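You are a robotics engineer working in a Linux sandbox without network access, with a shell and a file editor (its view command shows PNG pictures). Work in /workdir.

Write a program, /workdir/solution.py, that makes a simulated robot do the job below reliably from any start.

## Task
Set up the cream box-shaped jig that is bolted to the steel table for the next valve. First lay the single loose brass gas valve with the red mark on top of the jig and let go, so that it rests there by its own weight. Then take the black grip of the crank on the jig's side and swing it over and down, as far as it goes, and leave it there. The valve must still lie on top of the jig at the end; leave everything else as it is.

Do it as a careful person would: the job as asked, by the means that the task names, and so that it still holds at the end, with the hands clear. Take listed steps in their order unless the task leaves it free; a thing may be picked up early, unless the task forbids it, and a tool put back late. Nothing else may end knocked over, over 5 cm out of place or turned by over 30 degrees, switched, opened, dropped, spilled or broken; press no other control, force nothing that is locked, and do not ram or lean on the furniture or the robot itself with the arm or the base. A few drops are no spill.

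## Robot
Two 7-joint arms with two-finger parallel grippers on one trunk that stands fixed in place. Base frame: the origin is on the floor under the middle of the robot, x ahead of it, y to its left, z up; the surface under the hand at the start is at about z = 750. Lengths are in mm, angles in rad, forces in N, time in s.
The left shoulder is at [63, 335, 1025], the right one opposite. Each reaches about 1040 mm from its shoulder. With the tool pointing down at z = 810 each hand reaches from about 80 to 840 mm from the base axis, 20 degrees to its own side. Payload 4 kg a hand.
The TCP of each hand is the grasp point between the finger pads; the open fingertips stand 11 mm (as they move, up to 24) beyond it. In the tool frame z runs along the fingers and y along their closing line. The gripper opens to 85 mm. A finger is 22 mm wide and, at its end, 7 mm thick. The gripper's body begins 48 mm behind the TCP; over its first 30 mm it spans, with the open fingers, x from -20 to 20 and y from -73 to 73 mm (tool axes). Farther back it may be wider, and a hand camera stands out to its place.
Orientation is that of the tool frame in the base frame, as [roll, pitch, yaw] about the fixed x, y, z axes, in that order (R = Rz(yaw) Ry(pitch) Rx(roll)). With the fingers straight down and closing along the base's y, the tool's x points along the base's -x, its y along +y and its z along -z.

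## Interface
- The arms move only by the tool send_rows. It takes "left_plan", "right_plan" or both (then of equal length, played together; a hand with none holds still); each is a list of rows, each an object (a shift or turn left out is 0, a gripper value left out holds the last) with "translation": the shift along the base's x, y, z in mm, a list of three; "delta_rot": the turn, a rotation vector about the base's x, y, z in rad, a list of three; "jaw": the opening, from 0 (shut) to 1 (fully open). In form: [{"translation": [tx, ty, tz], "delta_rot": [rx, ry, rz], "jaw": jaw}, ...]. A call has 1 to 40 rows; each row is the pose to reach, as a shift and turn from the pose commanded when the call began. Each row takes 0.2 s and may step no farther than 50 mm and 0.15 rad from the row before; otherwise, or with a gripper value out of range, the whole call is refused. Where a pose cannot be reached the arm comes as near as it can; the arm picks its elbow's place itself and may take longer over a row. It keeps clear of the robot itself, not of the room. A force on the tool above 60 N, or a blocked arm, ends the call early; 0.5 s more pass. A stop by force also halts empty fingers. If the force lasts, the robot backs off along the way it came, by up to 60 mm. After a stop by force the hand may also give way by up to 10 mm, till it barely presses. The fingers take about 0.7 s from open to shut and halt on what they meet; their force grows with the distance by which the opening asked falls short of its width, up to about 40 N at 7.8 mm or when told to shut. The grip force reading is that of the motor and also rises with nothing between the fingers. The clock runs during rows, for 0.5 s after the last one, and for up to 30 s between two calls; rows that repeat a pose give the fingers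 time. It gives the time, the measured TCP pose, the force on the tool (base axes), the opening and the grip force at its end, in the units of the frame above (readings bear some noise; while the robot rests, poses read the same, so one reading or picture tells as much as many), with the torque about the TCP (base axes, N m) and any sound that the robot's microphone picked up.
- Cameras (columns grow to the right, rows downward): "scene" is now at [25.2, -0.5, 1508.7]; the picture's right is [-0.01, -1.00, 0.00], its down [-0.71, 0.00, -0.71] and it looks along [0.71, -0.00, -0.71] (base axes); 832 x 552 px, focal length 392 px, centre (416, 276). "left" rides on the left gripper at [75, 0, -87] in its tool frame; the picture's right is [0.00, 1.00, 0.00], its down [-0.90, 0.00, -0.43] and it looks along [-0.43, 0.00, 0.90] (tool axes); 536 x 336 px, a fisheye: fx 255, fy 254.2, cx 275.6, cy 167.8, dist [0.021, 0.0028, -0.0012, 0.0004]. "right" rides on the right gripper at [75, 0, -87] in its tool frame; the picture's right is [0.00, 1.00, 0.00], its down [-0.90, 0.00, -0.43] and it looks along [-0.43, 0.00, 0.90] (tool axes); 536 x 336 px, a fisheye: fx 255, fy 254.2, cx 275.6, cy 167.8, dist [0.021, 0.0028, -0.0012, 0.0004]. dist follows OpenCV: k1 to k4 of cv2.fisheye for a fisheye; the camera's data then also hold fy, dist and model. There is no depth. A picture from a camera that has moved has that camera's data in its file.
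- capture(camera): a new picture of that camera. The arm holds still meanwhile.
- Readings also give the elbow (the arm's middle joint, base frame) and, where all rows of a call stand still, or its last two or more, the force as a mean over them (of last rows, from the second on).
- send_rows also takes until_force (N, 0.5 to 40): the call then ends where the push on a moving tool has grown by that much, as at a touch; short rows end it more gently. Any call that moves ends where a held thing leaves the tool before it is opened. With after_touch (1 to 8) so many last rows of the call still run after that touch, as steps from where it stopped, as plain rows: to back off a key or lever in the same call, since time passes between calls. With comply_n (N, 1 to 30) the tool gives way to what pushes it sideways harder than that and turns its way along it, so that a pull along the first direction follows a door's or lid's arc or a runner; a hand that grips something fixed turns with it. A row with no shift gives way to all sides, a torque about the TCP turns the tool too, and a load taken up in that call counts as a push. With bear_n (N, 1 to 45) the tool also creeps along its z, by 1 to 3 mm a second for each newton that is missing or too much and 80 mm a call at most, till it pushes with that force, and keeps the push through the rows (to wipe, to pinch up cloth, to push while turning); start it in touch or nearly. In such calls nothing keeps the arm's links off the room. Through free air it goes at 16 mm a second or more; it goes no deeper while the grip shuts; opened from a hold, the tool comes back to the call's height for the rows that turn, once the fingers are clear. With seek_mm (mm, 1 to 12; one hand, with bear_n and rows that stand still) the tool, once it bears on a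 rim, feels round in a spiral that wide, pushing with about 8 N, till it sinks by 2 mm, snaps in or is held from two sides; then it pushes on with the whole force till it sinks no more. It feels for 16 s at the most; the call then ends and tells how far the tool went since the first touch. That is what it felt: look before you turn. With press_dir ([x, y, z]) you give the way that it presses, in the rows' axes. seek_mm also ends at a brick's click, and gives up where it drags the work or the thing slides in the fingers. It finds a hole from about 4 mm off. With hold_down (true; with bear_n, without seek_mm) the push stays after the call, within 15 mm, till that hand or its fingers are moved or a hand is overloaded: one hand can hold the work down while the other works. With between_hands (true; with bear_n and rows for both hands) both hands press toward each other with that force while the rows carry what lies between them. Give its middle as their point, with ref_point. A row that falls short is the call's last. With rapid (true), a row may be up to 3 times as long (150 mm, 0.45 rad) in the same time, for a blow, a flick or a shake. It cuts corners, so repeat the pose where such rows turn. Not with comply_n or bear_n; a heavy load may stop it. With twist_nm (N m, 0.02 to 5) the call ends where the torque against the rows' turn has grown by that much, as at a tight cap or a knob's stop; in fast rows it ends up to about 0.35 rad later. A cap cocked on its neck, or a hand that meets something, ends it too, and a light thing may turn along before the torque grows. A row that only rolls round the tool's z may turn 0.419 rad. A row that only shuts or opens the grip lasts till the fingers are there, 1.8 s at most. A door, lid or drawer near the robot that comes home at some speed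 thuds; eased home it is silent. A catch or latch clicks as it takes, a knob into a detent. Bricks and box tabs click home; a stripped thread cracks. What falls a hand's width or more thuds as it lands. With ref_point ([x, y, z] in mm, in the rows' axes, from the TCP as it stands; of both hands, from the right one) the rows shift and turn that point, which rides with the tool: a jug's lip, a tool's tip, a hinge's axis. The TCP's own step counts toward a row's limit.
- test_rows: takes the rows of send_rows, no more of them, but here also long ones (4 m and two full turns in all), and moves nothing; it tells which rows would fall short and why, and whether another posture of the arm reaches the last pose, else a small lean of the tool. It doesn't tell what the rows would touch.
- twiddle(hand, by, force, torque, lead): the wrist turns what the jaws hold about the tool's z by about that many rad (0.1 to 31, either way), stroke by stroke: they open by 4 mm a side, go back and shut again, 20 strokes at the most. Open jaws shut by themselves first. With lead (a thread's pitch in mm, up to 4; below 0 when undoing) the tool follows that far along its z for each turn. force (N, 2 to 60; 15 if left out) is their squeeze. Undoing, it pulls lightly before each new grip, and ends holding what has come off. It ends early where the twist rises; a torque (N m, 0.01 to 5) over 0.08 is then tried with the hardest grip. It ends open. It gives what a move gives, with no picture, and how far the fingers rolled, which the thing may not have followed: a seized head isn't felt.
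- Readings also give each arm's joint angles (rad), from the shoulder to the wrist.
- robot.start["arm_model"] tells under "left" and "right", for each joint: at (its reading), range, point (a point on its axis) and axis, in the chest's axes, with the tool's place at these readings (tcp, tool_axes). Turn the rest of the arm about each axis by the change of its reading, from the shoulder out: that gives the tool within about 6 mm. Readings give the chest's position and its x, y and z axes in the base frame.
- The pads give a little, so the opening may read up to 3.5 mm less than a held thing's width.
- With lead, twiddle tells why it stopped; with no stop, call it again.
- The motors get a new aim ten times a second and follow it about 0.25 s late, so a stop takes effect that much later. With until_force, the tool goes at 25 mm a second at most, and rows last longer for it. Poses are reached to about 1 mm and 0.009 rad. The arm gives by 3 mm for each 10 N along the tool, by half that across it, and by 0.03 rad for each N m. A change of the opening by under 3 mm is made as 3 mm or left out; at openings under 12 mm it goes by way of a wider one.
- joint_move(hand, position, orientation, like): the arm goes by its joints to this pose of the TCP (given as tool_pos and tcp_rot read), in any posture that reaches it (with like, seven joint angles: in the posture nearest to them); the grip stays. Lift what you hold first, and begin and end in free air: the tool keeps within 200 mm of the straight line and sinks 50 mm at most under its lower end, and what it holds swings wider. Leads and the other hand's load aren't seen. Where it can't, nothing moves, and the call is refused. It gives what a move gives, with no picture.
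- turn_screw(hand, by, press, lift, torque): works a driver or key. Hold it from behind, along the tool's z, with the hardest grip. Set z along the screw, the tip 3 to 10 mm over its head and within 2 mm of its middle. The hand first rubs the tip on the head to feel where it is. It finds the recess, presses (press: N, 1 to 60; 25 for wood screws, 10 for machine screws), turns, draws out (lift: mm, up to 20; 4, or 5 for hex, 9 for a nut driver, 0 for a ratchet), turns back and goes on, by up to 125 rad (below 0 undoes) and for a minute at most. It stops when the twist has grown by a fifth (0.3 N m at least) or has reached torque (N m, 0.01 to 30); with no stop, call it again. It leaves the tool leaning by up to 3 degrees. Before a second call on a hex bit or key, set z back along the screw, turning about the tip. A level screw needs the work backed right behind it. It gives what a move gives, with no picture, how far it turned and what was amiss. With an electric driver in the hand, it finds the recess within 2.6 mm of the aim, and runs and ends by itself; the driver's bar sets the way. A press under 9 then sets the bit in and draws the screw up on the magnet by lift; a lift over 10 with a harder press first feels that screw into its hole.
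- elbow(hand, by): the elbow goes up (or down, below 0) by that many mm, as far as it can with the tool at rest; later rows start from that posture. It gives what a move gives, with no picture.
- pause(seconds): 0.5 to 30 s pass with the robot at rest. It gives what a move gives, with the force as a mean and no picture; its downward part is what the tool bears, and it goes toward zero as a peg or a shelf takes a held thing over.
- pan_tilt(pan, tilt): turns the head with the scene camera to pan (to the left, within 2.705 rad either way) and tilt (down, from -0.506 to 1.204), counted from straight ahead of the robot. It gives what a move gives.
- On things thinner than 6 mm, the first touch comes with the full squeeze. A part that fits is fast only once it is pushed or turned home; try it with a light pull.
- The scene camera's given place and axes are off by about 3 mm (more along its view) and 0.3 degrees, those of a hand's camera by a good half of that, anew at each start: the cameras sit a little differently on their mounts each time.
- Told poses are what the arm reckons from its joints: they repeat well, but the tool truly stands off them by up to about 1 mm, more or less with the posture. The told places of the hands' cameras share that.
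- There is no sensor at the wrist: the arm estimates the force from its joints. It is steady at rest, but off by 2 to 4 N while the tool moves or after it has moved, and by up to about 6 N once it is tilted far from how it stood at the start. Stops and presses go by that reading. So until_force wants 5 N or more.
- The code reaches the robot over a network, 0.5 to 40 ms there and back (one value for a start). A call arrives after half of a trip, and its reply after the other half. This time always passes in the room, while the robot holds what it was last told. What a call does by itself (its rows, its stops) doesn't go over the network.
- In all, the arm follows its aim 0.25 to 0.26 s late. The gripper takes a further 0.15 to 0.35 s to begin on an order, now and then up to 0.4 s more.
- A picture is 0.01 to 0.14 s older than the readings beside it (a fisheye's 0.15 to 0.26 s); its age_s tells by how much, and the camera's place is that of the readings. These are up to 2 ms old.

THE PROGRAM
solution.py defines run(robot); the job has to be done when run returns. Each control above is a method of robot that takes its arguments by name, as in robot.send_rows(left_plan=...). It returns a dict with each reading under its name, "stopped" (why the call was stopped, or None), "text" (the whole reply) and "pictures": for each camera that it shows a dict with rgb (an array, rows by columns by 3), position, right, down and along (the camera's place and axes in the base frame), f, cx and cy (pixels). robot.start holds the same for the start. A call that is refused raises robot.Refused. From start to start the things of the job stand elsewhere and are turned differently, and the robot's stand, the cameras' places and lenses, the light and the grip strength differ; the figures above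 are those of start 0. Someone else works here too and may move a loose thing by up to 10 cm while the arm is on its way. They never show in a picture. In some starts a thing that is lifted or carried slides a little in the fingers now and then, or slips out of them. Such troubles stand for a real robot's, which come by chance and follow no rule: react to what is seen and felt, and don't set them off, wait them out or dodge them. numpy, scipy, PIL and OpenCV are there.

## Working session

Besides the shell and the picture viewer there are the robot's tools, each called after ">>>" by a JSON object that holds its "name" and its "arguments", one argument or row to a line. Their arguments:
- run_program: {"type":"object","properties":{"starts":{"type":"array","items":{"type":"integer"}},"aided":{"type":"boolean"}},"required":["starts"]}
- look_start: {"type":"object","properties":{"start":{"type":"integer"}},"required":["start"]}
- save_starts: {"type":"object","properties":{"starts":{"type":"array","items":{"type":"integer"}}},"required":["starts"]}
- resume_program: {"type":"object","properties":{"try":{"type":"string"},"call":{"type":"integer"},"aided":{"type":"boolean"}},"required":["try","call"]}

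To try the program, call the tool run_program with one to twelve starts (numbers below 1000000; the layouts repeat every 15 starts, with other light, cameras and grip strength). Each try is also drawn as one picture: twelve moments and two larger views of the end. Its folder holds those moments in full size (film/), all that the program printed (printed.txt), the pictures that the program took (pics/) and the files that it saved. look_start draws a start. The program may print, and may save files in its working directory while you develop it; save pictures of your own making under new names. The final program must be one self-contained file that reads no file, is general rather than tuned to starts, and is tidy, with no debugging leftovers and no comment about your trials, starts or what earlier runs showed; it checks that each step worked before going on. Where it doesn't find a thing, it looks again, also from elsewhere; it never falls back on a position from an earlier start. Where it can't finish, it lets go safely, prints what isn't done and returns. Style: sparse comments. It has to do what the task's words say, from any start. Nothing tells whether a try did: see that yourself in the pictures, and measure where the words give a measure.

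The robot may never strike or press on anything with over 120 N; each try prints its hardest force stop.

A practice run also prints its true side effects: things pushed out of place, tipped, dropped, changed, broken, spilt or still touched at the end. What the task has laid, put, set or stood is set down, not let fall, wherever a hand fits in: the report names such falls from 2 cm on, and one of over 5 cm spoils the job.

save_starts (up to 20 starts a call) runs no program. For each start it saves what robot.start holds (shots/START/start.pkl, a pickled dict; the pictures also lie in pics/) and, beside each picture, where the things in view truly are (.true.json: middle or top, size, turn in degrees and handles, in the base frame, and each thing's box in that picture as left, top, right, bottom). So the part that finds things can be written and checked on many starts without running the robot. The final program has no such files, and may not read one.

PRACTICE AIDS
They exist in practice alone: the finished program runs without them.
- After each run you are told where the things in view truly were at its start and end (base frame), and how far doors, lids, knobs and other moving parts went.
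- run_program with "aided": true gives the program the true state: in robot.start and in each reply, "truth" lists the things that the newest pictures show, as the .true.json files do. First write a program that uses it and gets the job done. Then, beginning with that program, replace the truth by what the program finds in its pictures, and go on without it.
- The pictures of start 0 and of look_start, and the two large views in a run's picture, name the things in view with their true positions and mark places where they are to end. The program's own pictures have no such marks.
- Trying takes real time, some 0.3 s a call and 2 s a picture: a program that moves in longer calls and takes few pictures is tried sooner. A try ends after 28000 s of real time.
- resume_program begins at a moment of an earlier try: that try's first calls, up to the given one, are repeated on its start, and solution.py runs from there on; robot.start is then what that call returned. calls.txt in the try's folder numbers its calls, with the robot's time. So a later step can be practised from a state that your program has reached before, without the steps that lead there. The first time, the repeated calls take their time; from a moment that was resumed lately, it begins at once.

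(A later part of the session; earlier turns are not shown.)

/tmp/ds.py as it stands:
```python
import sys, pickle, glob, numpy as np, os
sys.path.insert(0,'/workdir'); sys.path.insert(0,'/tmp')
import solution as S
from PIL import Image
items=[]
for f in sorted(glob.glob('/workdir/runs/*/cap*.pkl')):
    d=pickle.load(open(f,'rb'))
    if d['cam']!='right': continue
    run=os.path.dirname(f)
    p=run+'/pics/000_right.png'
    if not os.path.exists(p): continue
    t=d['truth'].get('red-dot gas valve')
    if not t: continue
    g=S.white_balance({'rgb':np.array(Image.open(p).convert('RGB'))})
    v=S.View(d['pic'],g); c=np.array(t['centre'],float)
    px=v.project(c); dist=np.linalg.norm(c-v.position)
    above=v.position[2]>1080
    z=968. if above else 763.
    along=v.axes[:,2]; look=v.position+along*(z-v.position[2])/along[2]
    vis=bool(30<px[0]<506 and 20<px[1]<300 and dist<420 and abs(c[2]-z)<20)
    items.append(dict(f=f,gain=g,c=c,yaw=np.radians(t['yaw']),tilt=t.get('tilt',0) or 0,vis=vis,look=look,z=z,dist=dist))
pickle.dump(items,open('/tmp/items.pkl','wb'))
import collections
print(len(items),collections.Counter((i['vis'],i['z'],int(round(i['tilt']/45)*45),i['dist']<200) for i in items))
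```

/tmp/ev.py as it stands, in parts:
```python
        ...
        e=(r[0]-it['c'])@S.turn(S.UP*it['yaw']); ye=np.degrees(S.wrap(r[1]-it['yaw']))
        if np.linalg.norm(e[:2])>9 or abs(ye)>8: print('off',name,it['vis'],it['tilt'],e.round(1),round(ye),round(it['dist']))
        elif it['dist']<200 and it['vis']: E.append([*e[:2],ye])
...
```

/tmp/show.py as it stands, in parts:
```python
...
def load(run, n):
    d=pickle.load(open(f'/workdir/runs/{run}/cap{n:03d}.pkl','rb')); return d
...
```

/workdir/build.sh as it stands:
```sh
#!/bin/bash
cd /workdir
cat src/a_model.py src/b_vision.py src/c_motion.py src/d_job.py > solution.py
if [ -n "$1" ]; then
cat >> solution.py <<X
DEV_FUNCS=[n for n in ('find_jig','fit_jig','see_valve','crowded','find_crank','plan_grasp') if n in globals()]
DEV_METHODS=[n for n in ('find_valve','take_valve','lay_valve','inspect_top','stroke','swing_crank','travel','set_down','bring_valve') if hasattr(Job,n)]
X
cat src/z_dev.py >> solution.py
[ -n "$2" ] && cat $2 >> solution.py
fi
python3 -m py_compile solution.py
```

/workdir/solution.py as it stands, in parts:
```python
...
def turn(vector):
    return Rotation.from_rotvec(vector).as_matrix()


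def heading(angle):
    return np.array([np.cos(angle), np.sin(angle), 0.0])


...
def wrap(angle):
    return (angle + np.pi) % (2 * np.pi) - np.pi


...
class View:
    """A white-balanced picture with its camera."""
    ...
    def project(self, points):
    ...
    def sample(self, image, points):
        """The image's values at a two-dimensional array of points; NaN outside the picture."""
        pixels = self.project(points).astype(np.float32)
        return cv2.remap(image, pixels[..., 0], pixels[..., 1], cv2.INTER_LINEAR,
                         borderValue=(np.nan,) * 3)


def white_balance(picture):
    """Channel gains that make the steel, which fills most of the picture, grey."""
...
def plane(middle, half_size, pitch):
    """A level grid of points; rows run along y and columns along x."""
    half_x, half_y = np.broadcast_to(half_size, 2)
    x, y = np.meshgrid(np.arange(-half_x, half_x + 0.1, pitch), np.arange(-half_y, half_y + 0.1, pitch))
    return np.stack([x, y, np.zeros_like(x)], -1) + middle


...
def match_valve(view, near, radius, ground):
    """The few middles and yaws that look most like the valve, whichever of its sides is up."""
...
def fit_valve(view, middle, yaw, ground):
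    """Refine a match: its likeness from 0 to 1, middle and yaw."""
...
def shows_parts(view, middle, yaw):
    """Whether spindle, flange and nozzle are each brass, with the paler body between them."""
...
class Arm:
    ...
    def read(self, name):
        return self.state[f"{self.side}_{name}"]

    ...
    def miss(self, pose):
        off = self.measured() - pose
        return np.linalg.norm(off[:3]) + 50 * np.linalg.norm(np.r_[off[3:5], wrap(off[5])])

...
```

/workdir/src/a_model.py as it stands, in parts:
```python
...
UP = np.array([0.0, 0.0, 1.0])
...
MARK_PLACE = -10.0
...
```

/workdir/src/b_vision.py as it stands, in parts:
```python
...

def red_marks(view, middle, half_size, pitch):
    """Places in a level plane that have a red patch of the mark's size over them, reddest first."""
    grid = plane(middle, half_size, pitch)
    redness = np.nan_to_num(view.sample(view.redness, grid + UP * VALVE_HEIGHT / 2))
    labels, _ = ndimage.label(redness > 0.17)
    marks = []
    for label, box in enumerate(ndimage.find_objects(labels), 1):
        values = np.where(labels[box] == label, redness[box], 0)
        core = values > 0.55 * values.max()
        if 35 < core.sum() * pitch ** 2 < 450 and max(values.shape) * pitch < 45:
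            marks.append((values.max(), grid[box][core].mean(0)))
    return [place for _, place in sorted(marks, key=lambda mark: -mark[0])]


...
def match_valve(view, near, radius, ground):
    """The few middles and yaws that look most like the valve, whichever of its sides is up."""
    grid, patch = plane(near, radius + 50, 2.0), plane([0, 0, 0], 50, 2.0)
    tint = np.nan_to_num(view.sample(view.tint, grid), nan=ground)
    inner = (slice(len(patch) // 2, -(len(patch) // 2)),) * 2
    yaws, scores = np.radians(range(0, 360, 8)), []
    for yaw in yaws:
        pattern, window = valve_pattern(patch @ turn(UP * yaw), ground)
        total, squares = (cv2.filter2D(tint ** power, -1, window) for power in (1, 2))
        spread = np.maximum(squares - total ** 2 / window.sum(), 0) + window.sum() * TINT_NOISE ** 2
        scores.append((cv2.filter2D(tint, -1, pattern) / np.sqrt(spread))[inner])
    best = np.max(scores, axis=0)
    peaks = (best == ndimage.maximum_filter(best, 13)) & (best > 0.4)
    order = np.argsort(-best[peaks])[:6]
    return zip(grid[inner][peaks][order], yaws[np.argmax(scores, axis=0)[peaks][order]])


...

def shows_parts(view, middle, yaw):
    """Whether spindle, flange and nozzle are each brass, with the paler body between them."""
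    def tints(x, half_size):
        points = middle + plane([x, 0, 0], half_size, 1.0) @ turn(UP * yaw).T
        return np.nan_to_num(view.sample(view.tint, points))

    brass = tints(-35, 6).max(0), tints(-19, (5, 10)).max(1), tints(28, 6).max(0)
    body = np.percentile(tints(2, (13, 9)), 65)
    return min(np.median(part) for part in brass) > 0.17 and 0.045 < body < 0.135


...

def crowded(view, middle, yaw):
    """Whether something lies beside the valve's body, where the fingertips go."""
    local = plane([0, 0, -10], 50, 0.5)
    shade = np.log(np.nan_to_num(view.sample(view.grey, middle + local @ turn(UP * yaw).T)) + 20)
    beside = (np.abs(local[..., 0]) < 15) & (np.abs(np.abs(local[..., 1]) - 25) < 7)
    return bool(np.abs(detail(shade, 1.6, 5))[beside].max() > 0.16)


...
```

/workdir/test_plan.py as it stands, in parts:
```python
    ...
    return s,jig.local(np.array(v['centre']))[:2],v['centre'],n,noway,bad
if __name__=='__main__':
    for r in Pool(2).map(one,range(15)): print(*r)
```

>>> {"name": "run_program", "arguments": {
  "starts": [76,84,90,91,92,93,94,95,96,97,98,99],
  "aided": true
}}

```text
start 76: the program ran to its end; ended at 208 s after 111 calls; force stops 0; side effects: none; picture: runs/019_start76/film.png
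truly, at the start (base frame, mm): red-dot gas valve middle [517.0, -262.0, 763.0], turned -89.0 degrees; bolted assembly jig middle [706.0, 120.0, 858.0], turned 0.0 degrees; assembly jig crank middle [765.0, 2.0, 912.0], turned to -0.0 degrees (shut 0.0, open 100.0); table fan blades middle [460.0, 520.0, 1089.0], turned to -0.0 degrees (shut 0.0, open 360.0); table fan middle [460.0, 533.0, 1015.0], turned 0.0 degrees; air screwdriver middle [544.0, -136.0, 766.0], turned 15.0 degrees
truly, at the end (base frame, mm): red-dot gas valve middle [667.0, 99.0, 968.0], turned 36.0 degrees; bolted assembly jig middle [706.0, 120.0, 858.0], turned 0.0 degrees; assembly jig crank middle [864.0, 38.0, 876.0], turned to 99.9 degrees (shut 0.0, open 100.0); five-valve manifold middle [614.0, -719.0, 806.0], turned 72.0 degrees; table fan blades middle [460.0, 520.0, 1089.0], turned to -0.0 degrees (shut 0.0, open 360.0)
truly, parts that move: assembly jig crank turns from 0 (shut) to 100 (open) degrees: -0 at the start, -0 to 99.9 on the way, 99.9 at the end; table fan blades turns from 0 (shut) to 360 (open) degrees: -0 at the start, -0 to -0 on the way, -0 at the end
  > take_valve None
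  > travel False
  > lay_valve False

start 84: the program ran to its end; ended at 137 s after 69 calls; force stops 0; side effects: none; picture: runs/019_start84/film.png
truly, at the start (base frame, mm): red-dot gas valve middle [810.0, -128.0, 763.0], turned -168.0 degrees; bolted assembly jig middle [706.0, 120.0, 858.0], turned 0.0 degrees; assembly jig crank middle [765.0, 2.0, 912.0], turned to -0.0 degrees (shut 0.0, open 100.0); table fan blades middle [460.0, 520.0, 1089.0], turned to -0.0 degrees (shut 0.0, open 360.0); table fan middle [460.0, 533.0, 1015.0], turned 0.0 degrees; air screwdriver middle [544.0, -136.0, 766.0], turned 15.0 degrees
truly, at the end (base frame, mm): red-dot gas valve middle [665.0, 106.0, 968.0], turned -144.0 degrees; bolted assembly jig middle [706.0, 120.0, 858.0], turned 0.0 degrees; assembly jig crank middle [865.0, 38.0, 876.0], turned to 100.0 degrees (shut 0.0, open 100.0); five-valve manifold middle [614.0, -719.0, 806.0], turned 72.0 degrees; table fan blades middle [460.0, 520.0, 1089.0], turned to -0.0 degrees (shut 0.0, open 360.0)
truly, parts that move: assembly jig crank turns from 0 (shut) to 100 (open) degrees: -0 at the start, -0 to 100 on the way, 100 at the end; table fan blades turns from 0 (shut) to 360 (open) degrees: -0 at the start, -0 to -0 on the way, -0 at the end

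start 90: the program ran to its end; ended at 165 s after 96 calls; force stops 0; side effects: none; picture: runs/019_start90/film.png
truly, at the start (base frame, mm): red-dot gas valve middle [645.0, -281.0, 763.0], turned 35.0 degrees; bolted assembly jig middle [706.0, 170.0, 858.0], turned 0.0 degrees; assembly jig crank middle [765.0, 52.0, 912.0], turned to -0.0 degrees (shut 0.0, open 100.0); air screwdriver middle [544.0, -86.0, 766.0], turned 15.0 degrees
truly, at the end (base frame, mm): red-dot gas valve middle [668.0, 147.0, 967.0], turned 39.0 degrees; bolted assembly jig middle [706.0, 170.0, 858.0], turned 0.0 degrees; assembly jig crank middle [865.0, 88.0, 876.0], turned to 100.0 degrees (shut 0.0, open 100.0); five-valve manifold middle [614.0, -669.0, 806.0], turned 72.0 degrees
truly, parts that move: assembly jig crank turns from 0 (shut) to 100 (open) degrees: -0 at the start, -0 to 100 on the way, 100 at the end
  > travel False
  > lay_valve False

start 91: the program ran to its end; ended at 140 s after 70 calls; force stops 0; side effects: none; picture: runs/019_start91/film.png
truly, at the start (base frame, mm): red-dot gas valve middle [517.0, -262.0, 763.0], turned -89.0 degrees; bolted assembly jig middle [706.0, 120.0, 858.0], turned 0.0 degrees; assembly jig crank middle [765.0, 2.0, 912.0], turned to -0.0 degrees (shut 0.0, open 100.0); air screwdriver middle [544.0, -136.0, 766.0], turned 15.0 degrees; table fan blades middle [460.0, 520.0, 1089.0], turned to -0.0 degrees (shut 0.0, open 360.0)
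truly, at the end (base frame, mm): red-dot gas valve middle [673.0, 101.0, 968.0], turned -145.0 degrees; bolted assembly jig middle [706.0, 120.0, 858.0], turned 0.0 degrees; assembly jig crank middle [864.0, 38.0, 877.0], turned to 99.7 degrees (shut 0.0, open 100.0); five-valve manifold middle [614.0, -719.0, 806.0], turned 72.0 degrees; table fan blades middle [460.0, 520.0, 1089.0], turned to -0.0 degrees (shut 0.0, open 360.0)
truly, parts that move: assembly jig crank turns from 0 (shut) to 100 (open) degrees: -0 at the start, -0 to 99.7 on the way, 99.7 at the end; table fan blades turns from 0 (shut) to 360 (open) degrees: -0 at the start, -0 to -0 on the way, -0 at the end

start 92: the program ran to its end; ended at 150 s after 76 calls; force stops 0; side effects: none; picture: runs/019_start92/film.png
truly, at the start (base frame, mm): red-dot gas valve middle [783.0, 15.0, 763.0], turned -10.0 degrees; bolted assembly jig middle [656.0, 270.0, 858.0], turned 0.0 degrees; assembly jig crank middle [715.0, 152.0, 912.0], turned to -0.0 degrees (shut 0.0, open 100.0); air screwdriver middle [494.0, 14.0, 766.0], turned 15.0 degrees
truly, at the end (base frame, mm): red-dot gas valve middle [610.0, 243.0, 968.0], turned 47.0 degrees; bolted assembly jig middle [656.0, 270.0, 858.0], turned 0.0 degrees; assembly jig crank middle [814.0, 188.0, 877.0], turned to 99.8 degrees (shut 0.0, open 100.0); five-valve manifold middle [564.0, -569.0, 806.0], turned 72.0 degrees; five-valve manifold middle [625.0, -615.0, 806.0], turned 73.0 degrees
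truly, parts that move: assembly jig crank turns from 0 (shut) to 100 (open) degrees: -0 at the start, -0 to 99.8 on the way, 99.8 at the end

start 93: the program ran to its end; ended at 90 s after 62 calls; force stops 0; side effects: none; picture: runs/019_start93/film.png
truly, at the start (base frame, mm): red-dot gas valve middle [508.0, -318.0, 763.0], turned 122.0 degrees; bolted assembly jig middle [706.0, 120.0, 858.0], turned 0.0 degrees; assembly jig crank middle [765.0, 2.0, 912.0], turned to -0.0 degrees (shut 0.0, open 100.0); table fan blades middle [460.0, 520.0, 1089.0], turned to -0.0 degrees (shut 0.0, open 360.0); table fan middle [460.0, 533.0, 1015.0], turned 0.0 degrees
truly, at the end (base frame, mm): red-dot gas valve middle [429.0, -224.0, 762.0], turned -96.0 degrees; bolted assembly jig middle [706.0, 120.0, 858.0], turned 0.0 degrees; assembly jig crank middle [765.0, 2.0, 912.0], turned to -0.0 degrees (shut 0.0, open 100.0); five-valve manifold middle [614.0, -719.0, 806.0], turned 72.0 degrees; table fan blades middle [460.0, 520.0, 1089.0], turned to -0.0 degrees (shut 0.0, open 360.0)
truly, parts that move: assembly jig crank turns from 0 (shut) to 100 (open) degrees: -0 at the start, -0 to -0 on the way, -0 at the end; table fan blades turns from 0 (shut) to 360 (open) degrees: -0 at the start, -0 to -0 on the way, -0 at the end
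  > travel False
  > lay_valve False
  > see_valve None
  > see_valve None
  > see_valve None
  > see_valve None
  > see_valve None
  > see_valve None
  > see_valve None
  > see_valve None
  > see_valve None
  > inspect_top None
  > find_valve None
Stopped: the valve was not found
Not done: the valve does not lie on top of the jig.
Not done: the crank is not swung down to its stop.

start 94: the program ran to its end; ended at 141 s after 70 calls; force stops 0; side effects: none; picture: runs/019_start94/film.png
truly, at the start (base frame, mm): red-dot gas valve middle [752.0, -125.0, 763.0], turned -24.0 degrees; bolted assembly jig middle [706.0, 120.0, 858.0], turned 0.0 degrees; assembly jig crank middle [765.0, 2.0, 912.0], turned to -0.0 degrees (shut 0.0, open 100.0); table fan blades middle [460.0, 520.0, 1089.0], turned to -0.0 degrees (shut 0.0, open 360.0); table fan middle [460.0, 533.0, 1015.0], turned 0.0 degrees; air screwdriver middle [544.0, -136.0, 766.0], turned 15.0 degrees; table fan speed dial middle [447.0, 536.0, 829.0], turned to 0.0 degrees (shut 0.0, open 180.0)
truly, at the end (base frame, mm): red-dot gas valve middle [665.0, 102.0, 968.0], turned 36.0 degrees; bolted assembly jig middle [706.0, 120.0, 858.0], turned 0.0 degrees; assembly jig crank middle [864.0, 38.0, 876.0], turned to 99.9 degrees (shut 0.0, open 100.0); five-valve manifold middle [614.0, -719.0, 806.0], turned 72.0 degrees; table fan blades middle [460.0, 520.0, 1089.0], turned to -0.0 degrees (shut 0.0, open 360.0)
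truly, parts that move: assembly jig crank turns from 0 (shut) to 100 (open) degrees: -0 at the start, -0 to 100 on the way, 99.9 at the end; table fan blades turns from 0 (shut) to 360 (open) degrees: -0 at the start, -0 to -0 on the way, -0 at the end; table fan speed dial turns from 0 (shut) to 180 (open) degrees: 0 at the start, 0 to 0 on the way, 0 at the end

start 95: the program ran to its end; ended at 149 s after 75 calls; force stops 0; side effects: none; picture: runs/019_start95/film.png
truly, at the start (base frame, mm): red-dot gas valve middle [495.0, -225.0, 763.0], turned -83.0 degrees; bolted assembly jig middle [706.0, 170.0, 858.0], turned 0.0 degrees; assembly jig crank middle [765.0, 52.0, 912.0], turned to -0.0 degrees (shut 0.0, open 100.0); table fan blades middle [460.0, 570.0, 1089.0], turned to -0.0 degrees (shut 0.0, open 360.0)
truly, at the end (base frame, mm): red-dot gas valve middle [674.0, 152.0, 968.0], turned -142.0 degrees; bolted assembly jig middle [706.0, 170.0, 858.0], turned 0.0 degrees; assembly jig crank middle [865.0, 88.0, 876.0], turned to 100.0 degrees (shut 0.0, open 100.0); five-valve manifold middle [614.0, -669.0, 806.0], turned 72.0 degrees
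truly, parts that move: assembly jig crank turns from 0 (shut) to 100 (open) degrees: -0 at the start, -0 to 100 on the way, 100 at the end; table fan blades turns from 0 (shut) to 360 (open) degrees: -0 at the start, -0 to -0 on the way, -0 at the end

start 96: the program ran to its end; ended at 136 s after 72 calls; force stops 0; side effects: none; picture: runs/019_start96/film.png
truly, at the start (base frame, mm): red-dot gas valve middle [609.0, -312.0, 763.0], turned 180.0 degrees; bolted assembly jig middle [706.0, 70.0, 858.0], turned 0.0 degrees; assembly jig crank middle [765.0, -48.0, 912.0], turned to -0.0 degrees (shut 0.0, open 100.0); table fan blades middle [460.0, 470.0, 1089.0], turned to -0.0 degrees (shut 0.0, open 360.0); table fan middle [460.0, 483.0, 1015.0], turned 0.0 degrees; air screwdriver middle [544.0, -186.0, 766.0], turned 15.0 degrees
truly, at the end (base frame, mm): red-dot gas valve middle [678.0, 60.0, 968.0], turned -148.0 degrees; bolted assembly jig middle [706.0, 70.0, 858.0], turned 0.0 degrees; assembly jig crank middle [865.0, -12.0, 876.0], turned to 100.0 degrees (shut 0.0, open 100.0); table fan blades middle [460.0, 470.0, 1089.0], turned to -0.0 degrees (shut 0.0, open 360.0); table fan middle [460.0, 483.0, 1015.0], turned 0.0 degrees; five-valve manifold middle [614.0, -769.0, 806.0], turned 72.0 degrees
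truly, parts that move: assembly jig crank turns from 0 (shut) to 100 (open) degrees: -0 at the start, -0 to 100 on the way, 100 at the end; table fan blades turns from 0 (shut) to 360 (open) degrees: -0 at the start, -0 to -0 on the way, -0 at the end

start 97: the program ran to its end; ended at 174 s after 93 calls; force stops 0; side effects: none; picture: runs/019_start97/film.png
truly, at the start (base frame, mm): red-dot gas valve middle [491.0, -230.0, 763.0], turned -70.0 degrees; bolted assembly jig middle [706.0, 170.0, 858.0], turned 0.0 degrees; assembly jig crank middle [765.0, 52.0, 912.0], turned to -0.0 degrees (shut 0.0, open 100.0); table fan blades middle [460.0, 570.0, 1089.0], turned to -0.0 degrees (shut 0.0, open 360.0); air screwdriver middle [544.0, -86.0, 766.0], turned 15.0 degrees; table fan middle [460.0, 583.0, 1015.0], turned 0.0 degrees
truly, at the end (base frame, mm): red-dot gas valve middle [675.0, 157.0, 968.0], turned -141.0 degrees; bolted assembly jig middle [706.0, 170.0, 858.0], turned 0.0 degrees; assembly jig crank middle [865.0, 88.0, 876.0], turned to 100.0 degrees (shut 0.0, open 100.0); five-valve manifold middle [614.0, -669.0, 806.0], turned 72.0 degrees
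truly, parts that move: assembly jig crank turns from 0 (shut) to 100 (open) degrees: -0 at the start, -0 to 100 on the way, 100 at the end; table fan blades turns from 0 (shut) to 360 (open) degrees: -0 at the start, -0 to -0 on the way, -0 at the end
  > travel False
  > lay_valve False

start 98: the program ran to its end; ended at 144 s after 75 calls; force stops 0; side effects: none; picture: runs/019_start98/film.png
truly, at the start (base frame, mm): red-dot gas valve middle [785.0, -186.0, 763.0], turned 99.0 degrees; bolted assembly jig middle [706.0, 70.0, 858.0], turned 0.0 degrees; assembly jig crank middle [765.0, -48.0, 912.0], turned to -0.0 degrees (shut 0.0, open 100.0); table fan blades middle [460.0, 470.0, 1089.0], turned to -0.0 degrees (shut 0.0, open 360.0); table fan middle [460.0, 483.0, 1015.0], turned 0.0 degrees; air screwdriver middle [544.0, -186.0, 766.0], turned 15.0 degrees; table fan speed dial middle [447.0, 486.0, 829.0], turned to 0.0 degrees (shut 0.0, open 180.0)
truly, at the end (base frame, mm): red-dot gas valve middle [666.0, 49.0, 968.0], turned 33.0 degrees; bolted assembly jig middle [706.0, 70.0, 858.0], turned 0.0 degrees; assembly jig crank middle [865.0, -12.0, 876.0], turned to 100.0 degrees (shut 0.0, open 100.0); table fan blades middle [460.0, 470.0, 1089.0], turned to -0.0 degrees (shut 0.0, open 360.0); table fan middle [460.0, 483.0, 1015.0], turned 0.0 degrees; five-valve manifold middle [614.0, -769.0, 806.0], turned 72.0 degrees
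truly, parts that move: assembly jig crank turns from 0 (shut) to 100 (open) degrees: -0 at the start, -0 to 100 on the way, 100 at the end; table fan blades turns from 0 (shut) to 360 (open) degrees: -0 at the start, -0 to -0 on the way, -0 at the end; table fan speed dial turns from 0 (shut) to 180 (open) degrees: 0 at the start, 0 to 0 on the way, 0 at the end

start 99: the program ran to its end; ended at 139 s after 69 calls; force stops 0; side effects: none; picture: runs/019_start99/film.png
truly, at the start (base frame, mm): red-dot gas valve middle [810.0, -128.0, 763.0], turned -168.0 degrees; bolted assembly jig middle [706.0, 120.0, 858.0], turned 0.0 degrees; assembly jig crank middle [765.0, 2.0, 912.0], turned to -0.0 degrees (shut 0.0, open 100.0); table fan blades middle [460.0, 520.0, 1089.0], turned to -0.0 degrees (shut 0.0, open 360.0); table fan middle [460.0, 533.0, 1015.0], turned 0.0 degrees; air screwdriver middle [544.0, -136.0, 766.0], turned 15.0 degrees; table fan speed dial middle [447.0, 536.0, 829.0], turned to 0.0 degrees (shut 0.0, open 180.0)
truly, at the end (base frame, mm): red-dot gas valve middle [668.0, 98.0, 968.0], turned -144.0 degrees; bolted assembly jig middle [706.0, 120.0, 858.0], turned 0.0 degrees; assembly jig crank middle [865.0, 38.0, 876.0], turned to 100.0 degrees (shut 0.0, open 100.0); five-valve manifold middle [614.0, -719.0, 806.0], turned 72.0 degrees; table fan blades middle [460.0, 520.0, 1089.0], turned to -0.0 degrees (shut 0.0, open 360.0)
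truly, parts that move: assembly jig crank turns from 0 (shut) to 100 (open) degrees: -0 at the start, -0 to 100 on the way, 100 at the end; table fan blades turns from 0 (shut) to 360 (open) degrees: -0 at the start, -0 to -0 on the way, -0 at the end; table fan speed dial turns from 0 (shut) to 180 (open) degrees: 0 at the start, 0 to 0 on the way, 0 at the end
```

```bash
cd /workdir; tail -n +21 runs/019_start93/log.txt | sed -E 's/ F \[[^]]*\]//; s/ q \[[^]]*\]//; s/; the commanded.*//' | cut -c1-200 | head -16; cat > /tmp/one.py <<'X'
import sys, pickle, numpy as np, cv2
sys.path.insert(0,'/workdir')
import solution as S
from PIL import Image
run=sys.argv[1]; tiles=[]
for n in sys.argv[2:]:
    d=pickle.load(open(f'/workdir/runs/{run}/cap{int(n):03d}.pkl','rb'))
    g=S.white_balance({'rgb':np.array(Image.open(f'/workdir/runs/{run}/pics/000_{d["cam"]}.png').convert('RGB'))})
    v=S.View(d['pic'],g); t=d['truth']['red-dot gas valve']; c=np.array(t['centre'],float); yaw=np.radians(t['yaw'])
    pts=c+S.plane([0,0,0],(80,60),0.5)@S.turn(S.UP*yaw).T
    rgb=np.nan_to_num(v.sample(v.rgb,pts)); tint=np.nan_to_num(v.sample(v.tint,pts))
    ground=float(np.median(np.nan_to_num(v.sample(v.tint,S.plane(c,70,5)))))
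    f=S.fit_valve(v,c+4*S.heading(yaw),yaw,ground); print(n,t.get('tilt'),'at truth',f,S.shows_parts(v,*f[1:]))
    for m in S.match_valve(v,c,160,ground):
        f=S.fit_valve(v,*m,ground); print('    ',round(f[0],2),f[1].round(),round(np.degrees(f[2])),S.shows_parts(v,*f[1:]))
    tiles.append(np.hstack([cv2.resize(d['pic']['rgb'],(385,241)),np.clip(rgb,0,255).astype(np.uint8),np.repeat(np.clip((tint+0.03)*750,0,255)[...,None],3,2).astype(np.uint8)]))
cv2.imwrite('/tmp/fail.png',np.vstack(tiles)[...,::-1])
X
ls runs/019_start93/*.pkl | xargs -n1 basename | tr '\n' ' '; python3 /tmp/one.py 019_start93 $(ls runs/019_start93/*.pkl | xargs -n1 basename | sed -n '5,7p' | tr -dc '0-9\n')
```

```text
18 28.3 send_ 8 [487.2, -282.5, 829.6] w 23.9 31.9  V[493.0, -292.0, 815.0] 122.0 t0 C-0.0
  > take_valve 0.524
20 32.2 send_ 29 [487.2, -282.8, 1003.2] w 0.0 24.0  V[487.0, -236.0, 777.0] -114.0 t150 C-0.0 stopped in row 18 (right hand): the held thing left the tool
  > travel False
  > lay_valve False
21 35.3 send_ 13 [362.7, -624.4, 1104.6] w 0.0 24.0  V[429.0, -224.0, 762.0] -96.0 t90 C-0.0
23 capture scene  V[429.0, -224.0, 762.0] -96.0 t90 C-0.0
25 39.7 send_ 13 [397.8, -220.8, 902.7] w 85.1 0.0  V[429.0, -224.0, 762.0] -96.0 t90 C-0.0
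  > travel True
27 capture right  V[429.0, -224.0, 762.0] -96.0 t90 C-0.0
  > see_valve None
29 43.0 send_ 6 [449.8, -397.2, 902.6] w 85.1 0.1  V[429.0, -224.0, 762.0] -96.0 t90 C-0.0
  > travel True
31 capture right  V[429.0, -224.0, 762.0] -96.0 t90 C-0.0
  > see_valve None
33 46.5 send_ 6 [450.9, -186.8, 903.4] w 85.1 0.0  V[429.0, -224.0, 762.0] -96.0 t90 C-0.0
cap005.pkl cap009.pkl cap013.pkl cap023.pkl cap027.pkl cap031.pkl cap035.pkl cap039.pkl cap043.pkl cap047.pkl cap051.pkl cap055.pkl cap059.pkl 027 90 at truth (np.float64(0.4983302354812622), array([ 427.94775949, -226.07043675,  762.        ]), np.float64(-1.6428192636698133)) True
     0.56 [ 478. -146.  762.] -152 False
     0.56 [ 426. -279.  762.] 89 False
     0.51 [ 432. -178.  762.] 42 False
     0.52 [ 424. -157.  762.] -5 False
     0.5 [ 428. -226.  762.] -94 True
     0.48 [ 380. -214.  762.] 24 False
031 90 at truth (np.float64(0.45168861746788025), array([ 431.03331914, -229.34468898,  762.        ]), np.float64(-1.6680702335969406)) False
     0.61 [ 595. -181.  762.] -165 False
     0.55 [ 423. -222.  762.] -81 True
     0.53 [ 434. -180.  762.] 47 False
     0.52 [ 344. -311.  762.] -113 False
     0.52 [ 477. -146.  762.] -149 False
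     0.5 [ 466. -183.  762.] 121 False
035 90 at truth (np.float64(0.4996144473552704), array([ 429.25967863, -226.14056288,  762.        ]), np.float64(-1.677014966531322)) True
     0.61 [540. -62. 762.] -80 False
     0.58 [ 421. -279.  762.] 79 False
     0.57 [ 473. -146.  762.] -150 False
     0.55 [ 422. -154.  762.] -10 False
     0.5 [ 429. -226.  762.] -96 True
     0.48 [ 426. -184.  762.] -135 False
```

View /tmp/fail.png

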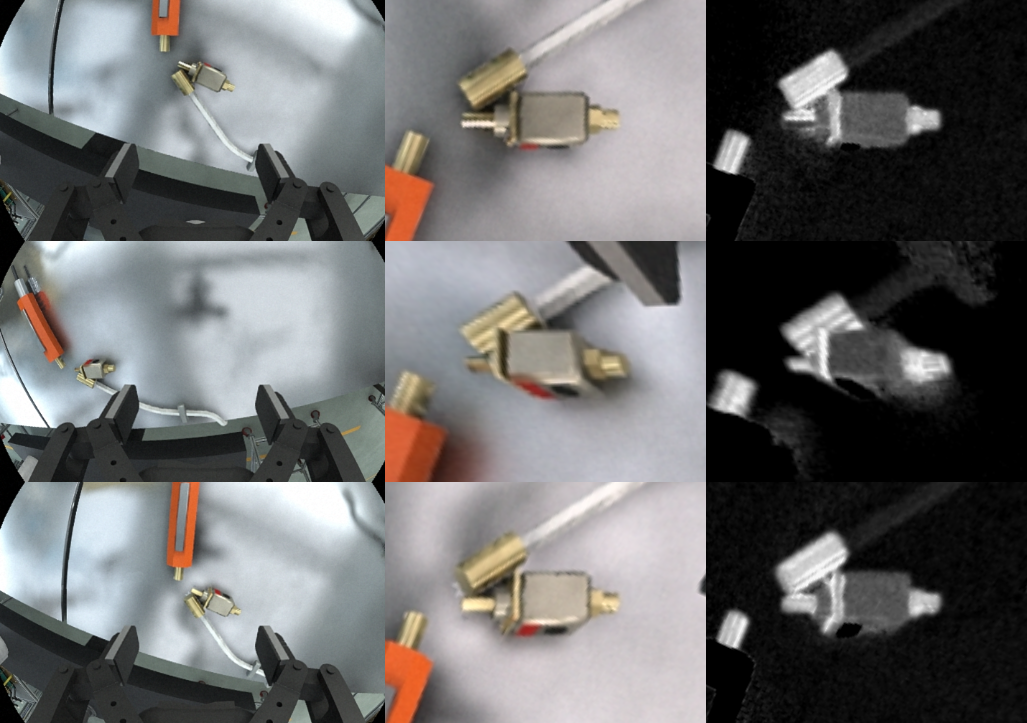

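```bash
cd /workdir; python3 /tmp/ds.py | cut -c1-10; cat > /tmp/exp3.py <<'X'
import sys, pickle, numpy as np, cv2, time, warnings
warnings.simplefilter('ignore')
sys.path.insert(0,'/workdir')
import solution as S
from scipy import ndimage
from multiprocessing import Pool
cv2.setNumThreads(1)
items=pickle.load(open('/tmp/items.pkl','rb'))
PARTS=S.VALVE_PARTS
src=open('/workdir/solution.py').read()
import inspect
exec(inspect.getsource(S.match_valve).replace('0.4)','0.3)').replace('[:6]','[:12]'),S.__dict__)
VAR={'lin':lambda d:d,'tanh.15':lambda d:0.15*np.tanh(d/0.15),'tanh.1':lambda d:0.1*np.tanh(d/0.1),'tanh.07':lambda d:0.07*np.tanh(d/0.07)}
def work(it):
    d=pickle.load(open(it['f'],'rb')); v=S.View(d['pic'],it['gain']); raw=v.tint
    near=it['c'] if it['vis'] else it['look']; near=np.r_[near[:2],it['z']]
    g=float(np.median(np.nan_to_num(v.sample(raw,S.plane(near,70,5))))); out={}
    for k,f in VAR.items():
        S.VALVE_PARTS=tuple((a,b,h,float(f(t-g))) for a,b,h,t in PARTS); L=[]
        v.tint=f(raw-g).astype(np.float32)
        fits=[S.fit_valve(v,*m,0.0) for m in S.match_valve(v,near,160,0.0)]
        v.tint=raw
        for s,m,y in fits:
            e=(m-it['c'])@S.turn(S.UP*it['yaw'])-[4,0,0]
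            L.append((s,S.shows_parts(v,m,y),e,np.degrees(S.wrap(y-it['yaw']))))
        out[k]=L
    return out
if __name__=='__main__':
    sel=[i for n,i in enumerate(items) if i['tilt']>20 or not i['vis'] or n%4==0]
    with Pool(2) as p: res=p.map(work,sel,4)
    pickle.dump((sel,res),open('/tmp/res3.pkl','wb'))
    for k in VAR:
        P=[];R=[];N=[];E=[];miss=[]
        for it,r in zip(sel,res):
            good=[(n,c) for n,c in enumerate(r[k]) if np.linalg.norm(c[2])<12 and abs(c[3])<15]
            N+=[(round(c[0],2),int(np.linalg.norm(c[2])),int(c[3])) for c in r[k] if c[1] and (np.linalg.norm(c[2])>=12 or abs(c[3])>=15)]
            if it['vis']:
                if not good: miss.append(it['f'][14:-4]); continue
                P.append(good[0][1][0]); R.append(good[0][0])
                if it['dist']<200: E.append([*good[0][1][2][:2],good[0][1][3]])
        print(k,'pos',np.sort(P)[:8].round(2),np.median(P).round(2),'ranks',sorted(R)[-6:],'miss',miss,'\n   neg whole',sorted(N)[::-1][:8],'\n   err',np.mean(E,0).round(2),np.std(E,0).round(2))
X
timeout 570 python3 /tmp/exp3.py
```

```text
550 Counte
lin pos [0.49 0.5  0.53 0.55 0.64 0.66 0.68 0.69] 0.84 ranks [0, 0, 1, 3, 5, 5] miss ['008_start5/cap018', '018_start76/cap092', '019_start93/cap031'] 
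   neg whole [(np.float64(0.56), 6, 15), (np.float64(0.51), 62, 148)] 
   err [-0.26  0.4  -0.19] [2.36 1.63 0.93]
tanh.15 pos [0.51 0.52 0.54 0.56 0.57 0.58 0.6  0.6 ] 0.81 ranks [0, 0, 1, 1, 1, 1] miss ['008_start5/cap018', '014_start56/cap013', '018_start76/cap092', '019_start93/cap031'] 
   neg whole [(np.float64(0.52), 72, -144), (np.float64(0.51), 67, 128)] 
   err [-0.46  0.5  -0.11] [2.36 1.42 0.63]
tanh.1 pos [0.52 0.54 0.55 0.56 0.6  0.6  0.61 0.61] 0.79 ranks [1, 1, 1, 1, 2, 3] miss ['008_start3/cap077', '008_start5/cap018', '012_start0/cap013', '012_start0/cap049', '012_start0/cap087', '012_start0/cap125', '012_start0/cap163', '012_start1/cap053', '012_start1/cap085', '014_start56/cap013', '018_start76/cap092', '019_start93/cap031', '019_start93/cap035'] 
   neg whole [(np.float64(0.65), 3, -179), (np.float64(0.52), 66, 127), (np.float64(0.51), 53, 39), (np.float64(0.38), 58, 37)] 
   err [-0.65  0.37 -0.07] [2.36 1.33 0.62]
tanh.07 pos [0.5  0.52 0.52 0.54 0.54 0.55 0.55 0.55] 0.76 ranks [1, 1, 1, 2, 2, 3] miss ['007_start6/cap011', '008_start12/cap080', '008_start3/cap077', '008_start3/cap085', '008_start5/cap018', '008_start5/cap062', '012_start0/cap013', '012_start0/cap049', '012_start0/cap087', '012_start0/cap125', '012_start0/cap163', '012_start1/cap013', '012_start1/cap053', '012_start1/cap085', '013_start13/cap163', '014_start56/cap013', '015_start66/cap013', '015_start73/cap019', '018_start76/cap092', '018_start80/cap009', '019_start93/cap027', '019_start93/cap031', '019_start93/cap035'] 
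   neg whole [(np.float64(0.79), 4, 178), (np.float64(0.64), 5, 179), (np.float64(0.62), 4, 179), (np.float64(0.61), 3, -179), (np.float64(0.59), 6, -179), (np.float64(0.58), 3, 178), (np.float64(0.57), 2, 179), (np.float64(0.55), 67, -158)] 
   err [-0.63  0.37 -0.03] [2.4  1.32 0.61]
```

```bash
cd /workdir; python3 - <<'X'
s=open('src/b_vision.py').read()
a=s.index('def shows_parts'); b=s.index('def crowded')
s=s[:a]+'''def parts_shown(view, middle, yaw):
    """Whether spindle, flange and nozzle are all brass, and whether a plain body lies between them."""
    def tints(x, half_size):
        points = middle + plane([x, 0, 0], half_size, 1.0) @ turn(UP * yaw).T
        return np.nan_to_num(view.sample(view.tint, points))

    brass = tints(-35, 6).max(0), tints(-19, (5, 10)).max(1), tints(28, 6).max(0)
    low, high = np.percentile(tints(2, (13, 8)), (20, 80))
    return min(np.median(part) for part in brass) > 0.17, 0.04 < low and high < 0.14


def see_valve(view, near, radius):
    """The valve's middle and yaw, or None; a match must bear the red mark or show all its parts."""
    ground = float(np.median(np.nan_to_num(view.sample(view.tint, plane(near, 70, 5)))))
    grounds = (ground, 0.0) if ground > 0.06 else (ground,)
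    marks = red_marks(view, near, radius, 1.0)[:3]
    areas = [(mark, 16) for mark in marks] + [(near, radius)]
    best, best_score = None, 0.7
    for (place, reach), tint in itertools.product(areas, grounds):
        for match in match_valve(view, place, reach, tint):
            likeness, middle, yaw = fit_valve(view, *match, tint)
            spot = middle + MARK_PLACE * heading(yaw)
            marked = any(np.linalg.norm((mark - spot)[:2]) < 12 for mark in marks)
            brass, body = parts_shown(view, middle, yaw)
            score = likeness + 0.15 * marked + 0.3 * brass
            if (marked or brass and body) and score > best_score:
                best, best_score = (middle, yaw), score
    return best


'''+s[b:]
s=s.replace('& (best > 0.4)','& (best > 0.35)').replace('np.argsort(-best[peaks])[:6]','np.argsort(-best[peaks])[:12]')
open('src/b_vision.py','w').write(s)
X
./build.sh; sed -i 's/np.linalg.norm(e\[:2\])>9/np.linalg.norm(e[:2]-[5,0])>9/' /tmp/ev.py; timeout 570 python3 /tmp/ev.py
```

```text
miss 007_start9/cap058.pkl 10
miss 008_start5/cap014.pkl 0
miss 008_start5/cap018.pkl 0
off 011_start5/cap110.pkl True 90 [ 0.6 -0.5  1. ] -9 254
miss 013_start10/cap017.pkl 0
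off 014_start39/cap013.pkl True 0 [-5.5  1.7  0. ] 0 237
miss 014_start56/cap013.pkl 0
miss 014_start56/cap072.pkl 0
off 015_start63/cap013.pkl True 0 [-5.3 -0.5  0. ] -1 211
off 015_start67/cap095.pkl True 0 [-3.7 -3.2  0. ] 6 253
off 015_start70/cap028.pkl True 0 [-4.8 -0.2  0. ] 4 252
off 015_start70/cap073.pkl True 0 [-4.9 -0.3  0. ] 3 250
miss 018_start76/cap092.pkl 90
off 019_start93/cap031.pkl True 90 [-0.4 -5.4  1. ] 15 308
close 189 [ 3.88  0.54 -0.07] [2.36 1.55 0.59] [11.9  4.2  1.9] time [0.77286291 2.03866696]
mark [[-13.7 -13.   -9.7  -5.6  -4.6]
 [ -2.5  -1.8  -0.2   1.5   2.7]]
```

```bash
cd /workdir; sed -i 's/S.shows_parts/S.parts_shown/g' /tmp/one.py; python3 /tmp/one.py 013_start10 17 | head -5; sed -n '/^def parts_shown/,/^def crowded/p' src/b_vision.py
```

```text
17 0 at truth (np.float64(0.545149028301239), array([ 699.50116794, -346.46830457,  763.        ]), np.float64(-3.0300942807354634)) (np.False_, np.False_)
     0.58 [ 645. -353.  763.] 6 (np.False_, np.False_)
     0.55 [ 699. -347.  763.] -175 (np.False_, np.False_)
     0.42 [ 648. -506.  763.] -97 (np.False_, np.False_)
     0.4 [ 691. -506.  763.] -125 (np.False_, np.False_)
def parts_shown(view, middle, yaw):
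    """Whether spindle, flange and nozzle are all brass, and whether a plain body lies between them."""
    def tints(x, half_size):
        points = middle + plane([x, 0, 0], half_size, 1.0) @ turn(UP * yaw).T
        return np.nan_to_num(view.sample(view.tint, points))

    brass = tints(-35, 6).max(0), tints(-19, (5, 10)).max(1), tints(28, 6).max(0)
    low, high = np.percentile(tints(2, (13, 8)), (20, 80))
    return min(np.median(part) for part in brass) > 0.17, 0.04 < low and high < 0.14


def see_valve(view, near, radius):
    """The valve's middle and yaw, or None; a match must bear the red mark or show all its parts."""
    ground = float(np.median(np.nan_to_num(view.sample(view.tint, plane(near, 70, 5)))))
    grounds = (ground, 0.0) if ground > 0.06 else (ground,)
    marks = red_marks(view, near, radius, 1.0)[:3]
    areas = [(mark, 16) for mark in marks] + [(near, radius)]
    best, best_score = None, 0.7
    for (place, reach), tint in itertools.product(areas, grounds):
        for match in match_valve(view, place, reach, tint):
            likeness, middle, yaw = fit_valve(view, *match, tint)
            spot = middle + MARK_PLACE * heading(yaw)
            marked = any(np.linalg.norm((mark - spot)[:2]) < 12 for mark in marks)
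            brass, body = parts_shown(view, middle, yaw)
            score = likeness + 0.15 * marked + 0.3 * brass
            if (marked or brass and body) and score > best_score:
                best, best_score = (middle, yaw), score
    return best


def crowded(view, middle, yaw):
```

View /tmp/fail.png

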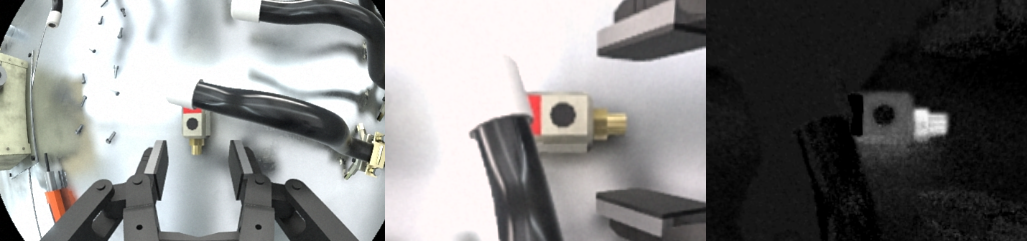

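```bash
cd /workdir; python3 - <<'X'
def sub(path, old, new):
    s = open(path).read()
    assert s.count(old) == 1, (path, old, s.count(old))
    open(path, 'w').write(s.replace(old, new))
p='src/b_vision.py'
sub(p,'"""Whether spindle, flange and nozzle are all brass, and whether a plain body lies between them."""','"""How many of spindle, flange and nozzle are brass, and whether a plain body lies between them."""')
sub(p,'return min(np.median(part) for part in brass) > 0.17, 0.04 < low and high < 0.14','return sum(np.median(part) > 0.17 for part in brass), 0.04 < low and high < 0.14')
sub(p,'0.15 * marked + 0.3 * brass','0.15 * marked + 0.1 * brass')
sub(p,'(marked or brass and body)','(marked or (brass == 3 and body))')
X
./build.sh; timeout 570 python3 /tmp/ev.py; tail -n +8 runs/013_start10/log.txt | sed -E 's/ F \[[^]]*\]//; s/ q \[[^]]*\]//; s/; the commanded.*//' | cut -c1-170 | head -32
```

```text
miss 007_start9/cap058.pkl 10
miss 008_start5/cap018.pkl 0
off 011_start5/cap110.pkl True 90 [ 0.6 -0.5  1. ] -9 254
off 014_start39/cap013.pkl True 0 [-5.5  1.7  0. ] 0 237
miss 014_start56/cap072.pkl 0
off 015_start63/cap013.pkl True 0 [-5.3 -0.5  0. ] -1 211
off 015_start67/cap095.pkl True 0 [-3.7 -3.2  0. ] 6 253
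off 015_start70/cap028.pkl True 0 [-4.8 -0.2  0. ] 4 252
off 015_start70/cap073.pkl True 0 [-4.9 -0.3  0. ] 3 250
miss 018_start76/cap092.pkl 90
off 019_start93/cap031.pkl True 90 [-0.4 -5.4  1. ] 15 308
off 019_start93/cap055.pkl False 90 [-187.2  145.3  206. ] -177 539
close 192 [ 3.89  0.45 -0.11] [2.35 1.75 0.94] [11.9  8.8  6.4] time [0.77919209 2.09143162]
mark [[-13.7 -13.   -9.7  -5.6  -4.6]
 [ -2.5  -1.8  -0.2   1.7   2.7]]
9 capture right  V[660.0, -302.0, 763.0] -179.0 t0 C-0.0
  > see_valve ([ 655.92 -303.54  763.  ], -3.128)
  > find_valve ([ 655.92 -303.54  763.  ], -3.128)
11 15.4 send_ 4 [615.0, -323.5, 832.6] w 44.5 0.1  V[701.0, -345.0, 763.0] 180.0 t0 C-0.0
  > travel True
13 capture right  V[704.0, -348.0, 763.0] 180.0 t0 C-0.0
  > see_valve ([ 703.77 -350.01  763.  ], 3.138)
15 17.6 send_ 2 [662.3, -370.3, 831.9] w 44.5 0.0  V[704.0, -348.0, 763.0] 180.0 t0 C-0.0
  > travel True
17 capture right  V[704.0, -348.0, 763.0] 180.0 t0 C-0.0
  > see_valve ([ 699.44 -347.08  763.  ], -3.047)
18 19.8 send_ 2 [666.9, -366.0, 819.4] w 44.5 0.1  V[704.0, -348.0, 763.0] 180.0 t0 C-0.0
19 22.1 send_ 9 [688.6, -353.0, 782.4] w 44.5 0.1  V[704.0, -348.0, 763.0] 180.0 t0 C-0.0
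20 23.4 send_ 1 [688.4, -353.4, 782.9] w 24.2 37.0  V[704.0, -347.0, 766.0] -174.0 t16 C-0.0
22 26.5 send_ 8 [659.7, -370.3, 832.3] w 24.2 37.0  V[675.0, -364.0, 815.0] -174.0 t16 C-0.0
  > take_valve 0.524
Not (30, 16, 0) True 24.2 (array([ 5., -0., 24.]), 16, 1)
23 27.7 send_ 3 [647.7, -303.4, 819.2] w 24.2 37.1  V[664.0, -303.0, 801.0] -179.0 t0 C-0.0
24 32.1 send_ 21 [648.2, -303.9, 781.0] w 24.2 36.4  V[664.0, -304.0, 763.0] -179.0 t0 C-0.0 stopped in row 20 (right hand): the force on the tool changed by as much as w
25 33.4 send_ 1 [648.2, -303.9, 781.0] w 44.1 0.0  V[664.0, -304.0, 763.0] -179.0 t0 C-0.0
27 36.5 send_ 7 [618.3, -304.0, 833.4] w 44.1 0.0  V[664.0, -304.0, 763.0] -179.0 t0 C-0.0
  > set_down True
29 38.1 send_ 3 [635.8, -304.7, 903.1] w 85.0 0.1  V[664.0, -304.0, 763.0] -179.0 t0 C-0.0
  > travel True
31 capture right  V[664.0, -304.0, 763.0] -179.0 t0 C-0.0
  > see_valve ([ 660.33 -305.06  763.  ], -3.124)
33 41.1 send_ 4 [616.6, -280.2, 832.3] w 44.1 0.1  V[664.0, -304.0, 763.0] -179.0 t0 C-0.0
  > travel True
35 capture right  V[664.0, -304.0, 763.0] -179.0 t0 C-0.0
  > see_valve ([ 661.64 -304.95  763.  ], -3.128)
36 43.2 send_ 2 [625.8, -283.9, 820.4] w 44.1 0.1  V[664.0, -304.0, 763.0] -179.0 t0 C-0.0
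37 45.5 send_ 9 [647.9, -297.8, 783.4] w 44.1 0.0  V[664.0, -304.0, 763.0] -179.0 t0 C-0.0
```

```bash
cd /workdir; cat > /tmp/hue.py <<'X'
import sys, pickle, numpy as np, cv2, warnings
warnings.simplefilter('ignore')
sys.path.insert(0,'/workdir')
import solution as S
items=pickle.load(open('/tmp/items.pkl','rb')); T=[];F=[]
for it in items:
    d=pickle.load(open(it['f'],'rb')); v=S.View(d['pic'],it['gain'])
    near=it['c'] if it['vis'] else it['look']; near=np.r_[near[:2],it['z']]
    for m in S.red_marks(v,near,175,1.0):
        pts=S.plane(m+[0,0,13],2,1.0); r,g,b=np.nanmedian(v.sample(v.rgb,pts).reshape(-1,3),0); red=np.nanmedian(v.sample(v.redness,pts))
        cpx=v.project(it['c']+[0,0,13]); true=np.linalg.norm(v.project(m+[0,0,13])-cpx)<255*28/it['dist']
        (T if true else F).append(((g-b)/(r-b),red,r,it['tilt']))
T=np.array(T);F=np.array(F); print(len(T),len(F))
q=[0,1,5,50,95,99,100]
for n,A in(('true',T),('false',F)):
    print(n,'hue',np.nanpercentile(A[:,0],q).round(2),'redness',np.nanpercentile(A[:,1],q).round(2),'r',np.nanpercentile(A[:,2],q).round())
print('false with low hue',F[F[:,0]<0.14].round(2)[:15]); print('true with high hue',T[T[:,0]>0.10].round(2)[:15])
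X
python3 /tmp/hue.py
```

```text
445 165
true hue [-0.01 -0.01 -0.01  0.    0.01  0.02  0.06] redness [0.45 0.59 0.61 0.64 0.66 0.67 0.67] r [ 88. 121. 151. 200. 239. 252. 261.]
false hue [-0.04  0.    0.13  0.25  0.28  0.29  0.31] redness [0.17 0.18 0.21 0.3  0.32 0.33 0.34] r [ 31.  50.  64. 161. 201. 225. 236.]
false with low hue [[-4.0000e-02  2.6000e-01  5.9070e+01  0.0000e+00]
 [-1.0000e-02  2.8000e-01  5.7860e+01  0.0000e+00]
 [ 1.3000e-01  2.3000e-01  7.9800e+01  0.0000e+00]
 [ 1.0000e-02  2.4000e-01  5.2280e+01  0.0000e+00]
 [ 1.4000e-01  2.6000e-01  1.3863e+02  0.0000e+00]
 [ 1.4000e-01  2.9000e-01  1.4412e+02  0.0000e+00]
 [ 1.4000e-01  2.8000e-01  1.4902e+02  0.0000e+00]
 [ 1.2000e-01  2.8000e-01  1.6384e+02  0.0000e+00]
 [ 5.0000e-02  3.2000e-01  5.1580e+01  0.0000e+00]
 [ 3.0000e-02  2.3000e-01  4.6380e+01  9.0000e+01]
 [ 1.0000e-01  1.9000e-01  3.0860e+01  0.0000e+00]
 [ 8.0000e-02  3.0000e-01  5.3470e+01  9.0000e+01]]
true with high hue []
```

```bash
cd /workdir; python3 - <<'X'
def sub(path, old, new):
    s = open(path).read()
    assert s.count(old) == 1, (path, old, s.count(old))
    open(path, 'w').write(s.replace(old, new))
p='src/b_vision.py'
sub(p,'def red_marks(view, middle, half_size, pitch):','def red_marks(view, middle, half_size, pitch, least=0.0):')
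sub(p,'''        if 35 < core.sum() * pitch ** 2 < 450 and max(values.shape) * pitch < 45:
''','''        sized = 35 < core.sum() * pitch ** 2 < 450 and max(values.shape) * pitch < 45
        if sized and np.median(values[core]) > least:
''')
sub(p,'red_marks(view, near, radius, 1.0)[:3]','red_marks(view, near, radius, 1.0, least=0.38)[:3]')
X
./build.sh; sed -i 's/S.red_marks(v,near,175,1.0)/S.red_marks(v,near,175,1.0,0.38)/; s/^q=/sys.exit()\nq=/' /tmp/hue.py; python3 /tmp/hue.py; timeout 500 python3 /tmp/ev.py; ./build.sh dev
# shorter dev console output
```

```text
445 0
miss 007_start9/cap058.pkl 10
miss 008_start5/cap018.pkl 0
off 011_start5/cap110.pkl True 90 [ 0.6 -0.5  1. ] -9 254
off 014_start39/cap013.pkl True 0 [-5.5  1.7  0. ] 0 237
miss 014_start56/cap072.pkl 0
off 015_start63/cap013.pkl True 0 [-5.3 -0.5  0. ] -1 211
off 015_start67/cap095.pkl True 0 [-3.7 -3.2  0. ] 6 253
off 015_start70/cap028.pkl True 0 [-4.8 -0.2  0. ] 4 252
off 015_start70/cap073.pkl True 0 [-4.9 -0.3  0. ] 3 250
miss 018_start76/cap092.pkl 90
off 019_start93/cap031.pkl True 90 [-0.4 -5.4  1. ] 15 308
close 192 [ 3.89  0.45 -0.11] [2.35 1.75 0.94] [11.9  8.8  6.4] time [0.75872195 1.77031803]
mark [[-13.7 -13.   -9.7  -5.6  -4.6]
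 [ -2.5  -1.8  -0.2   1.7   2.7]]
```

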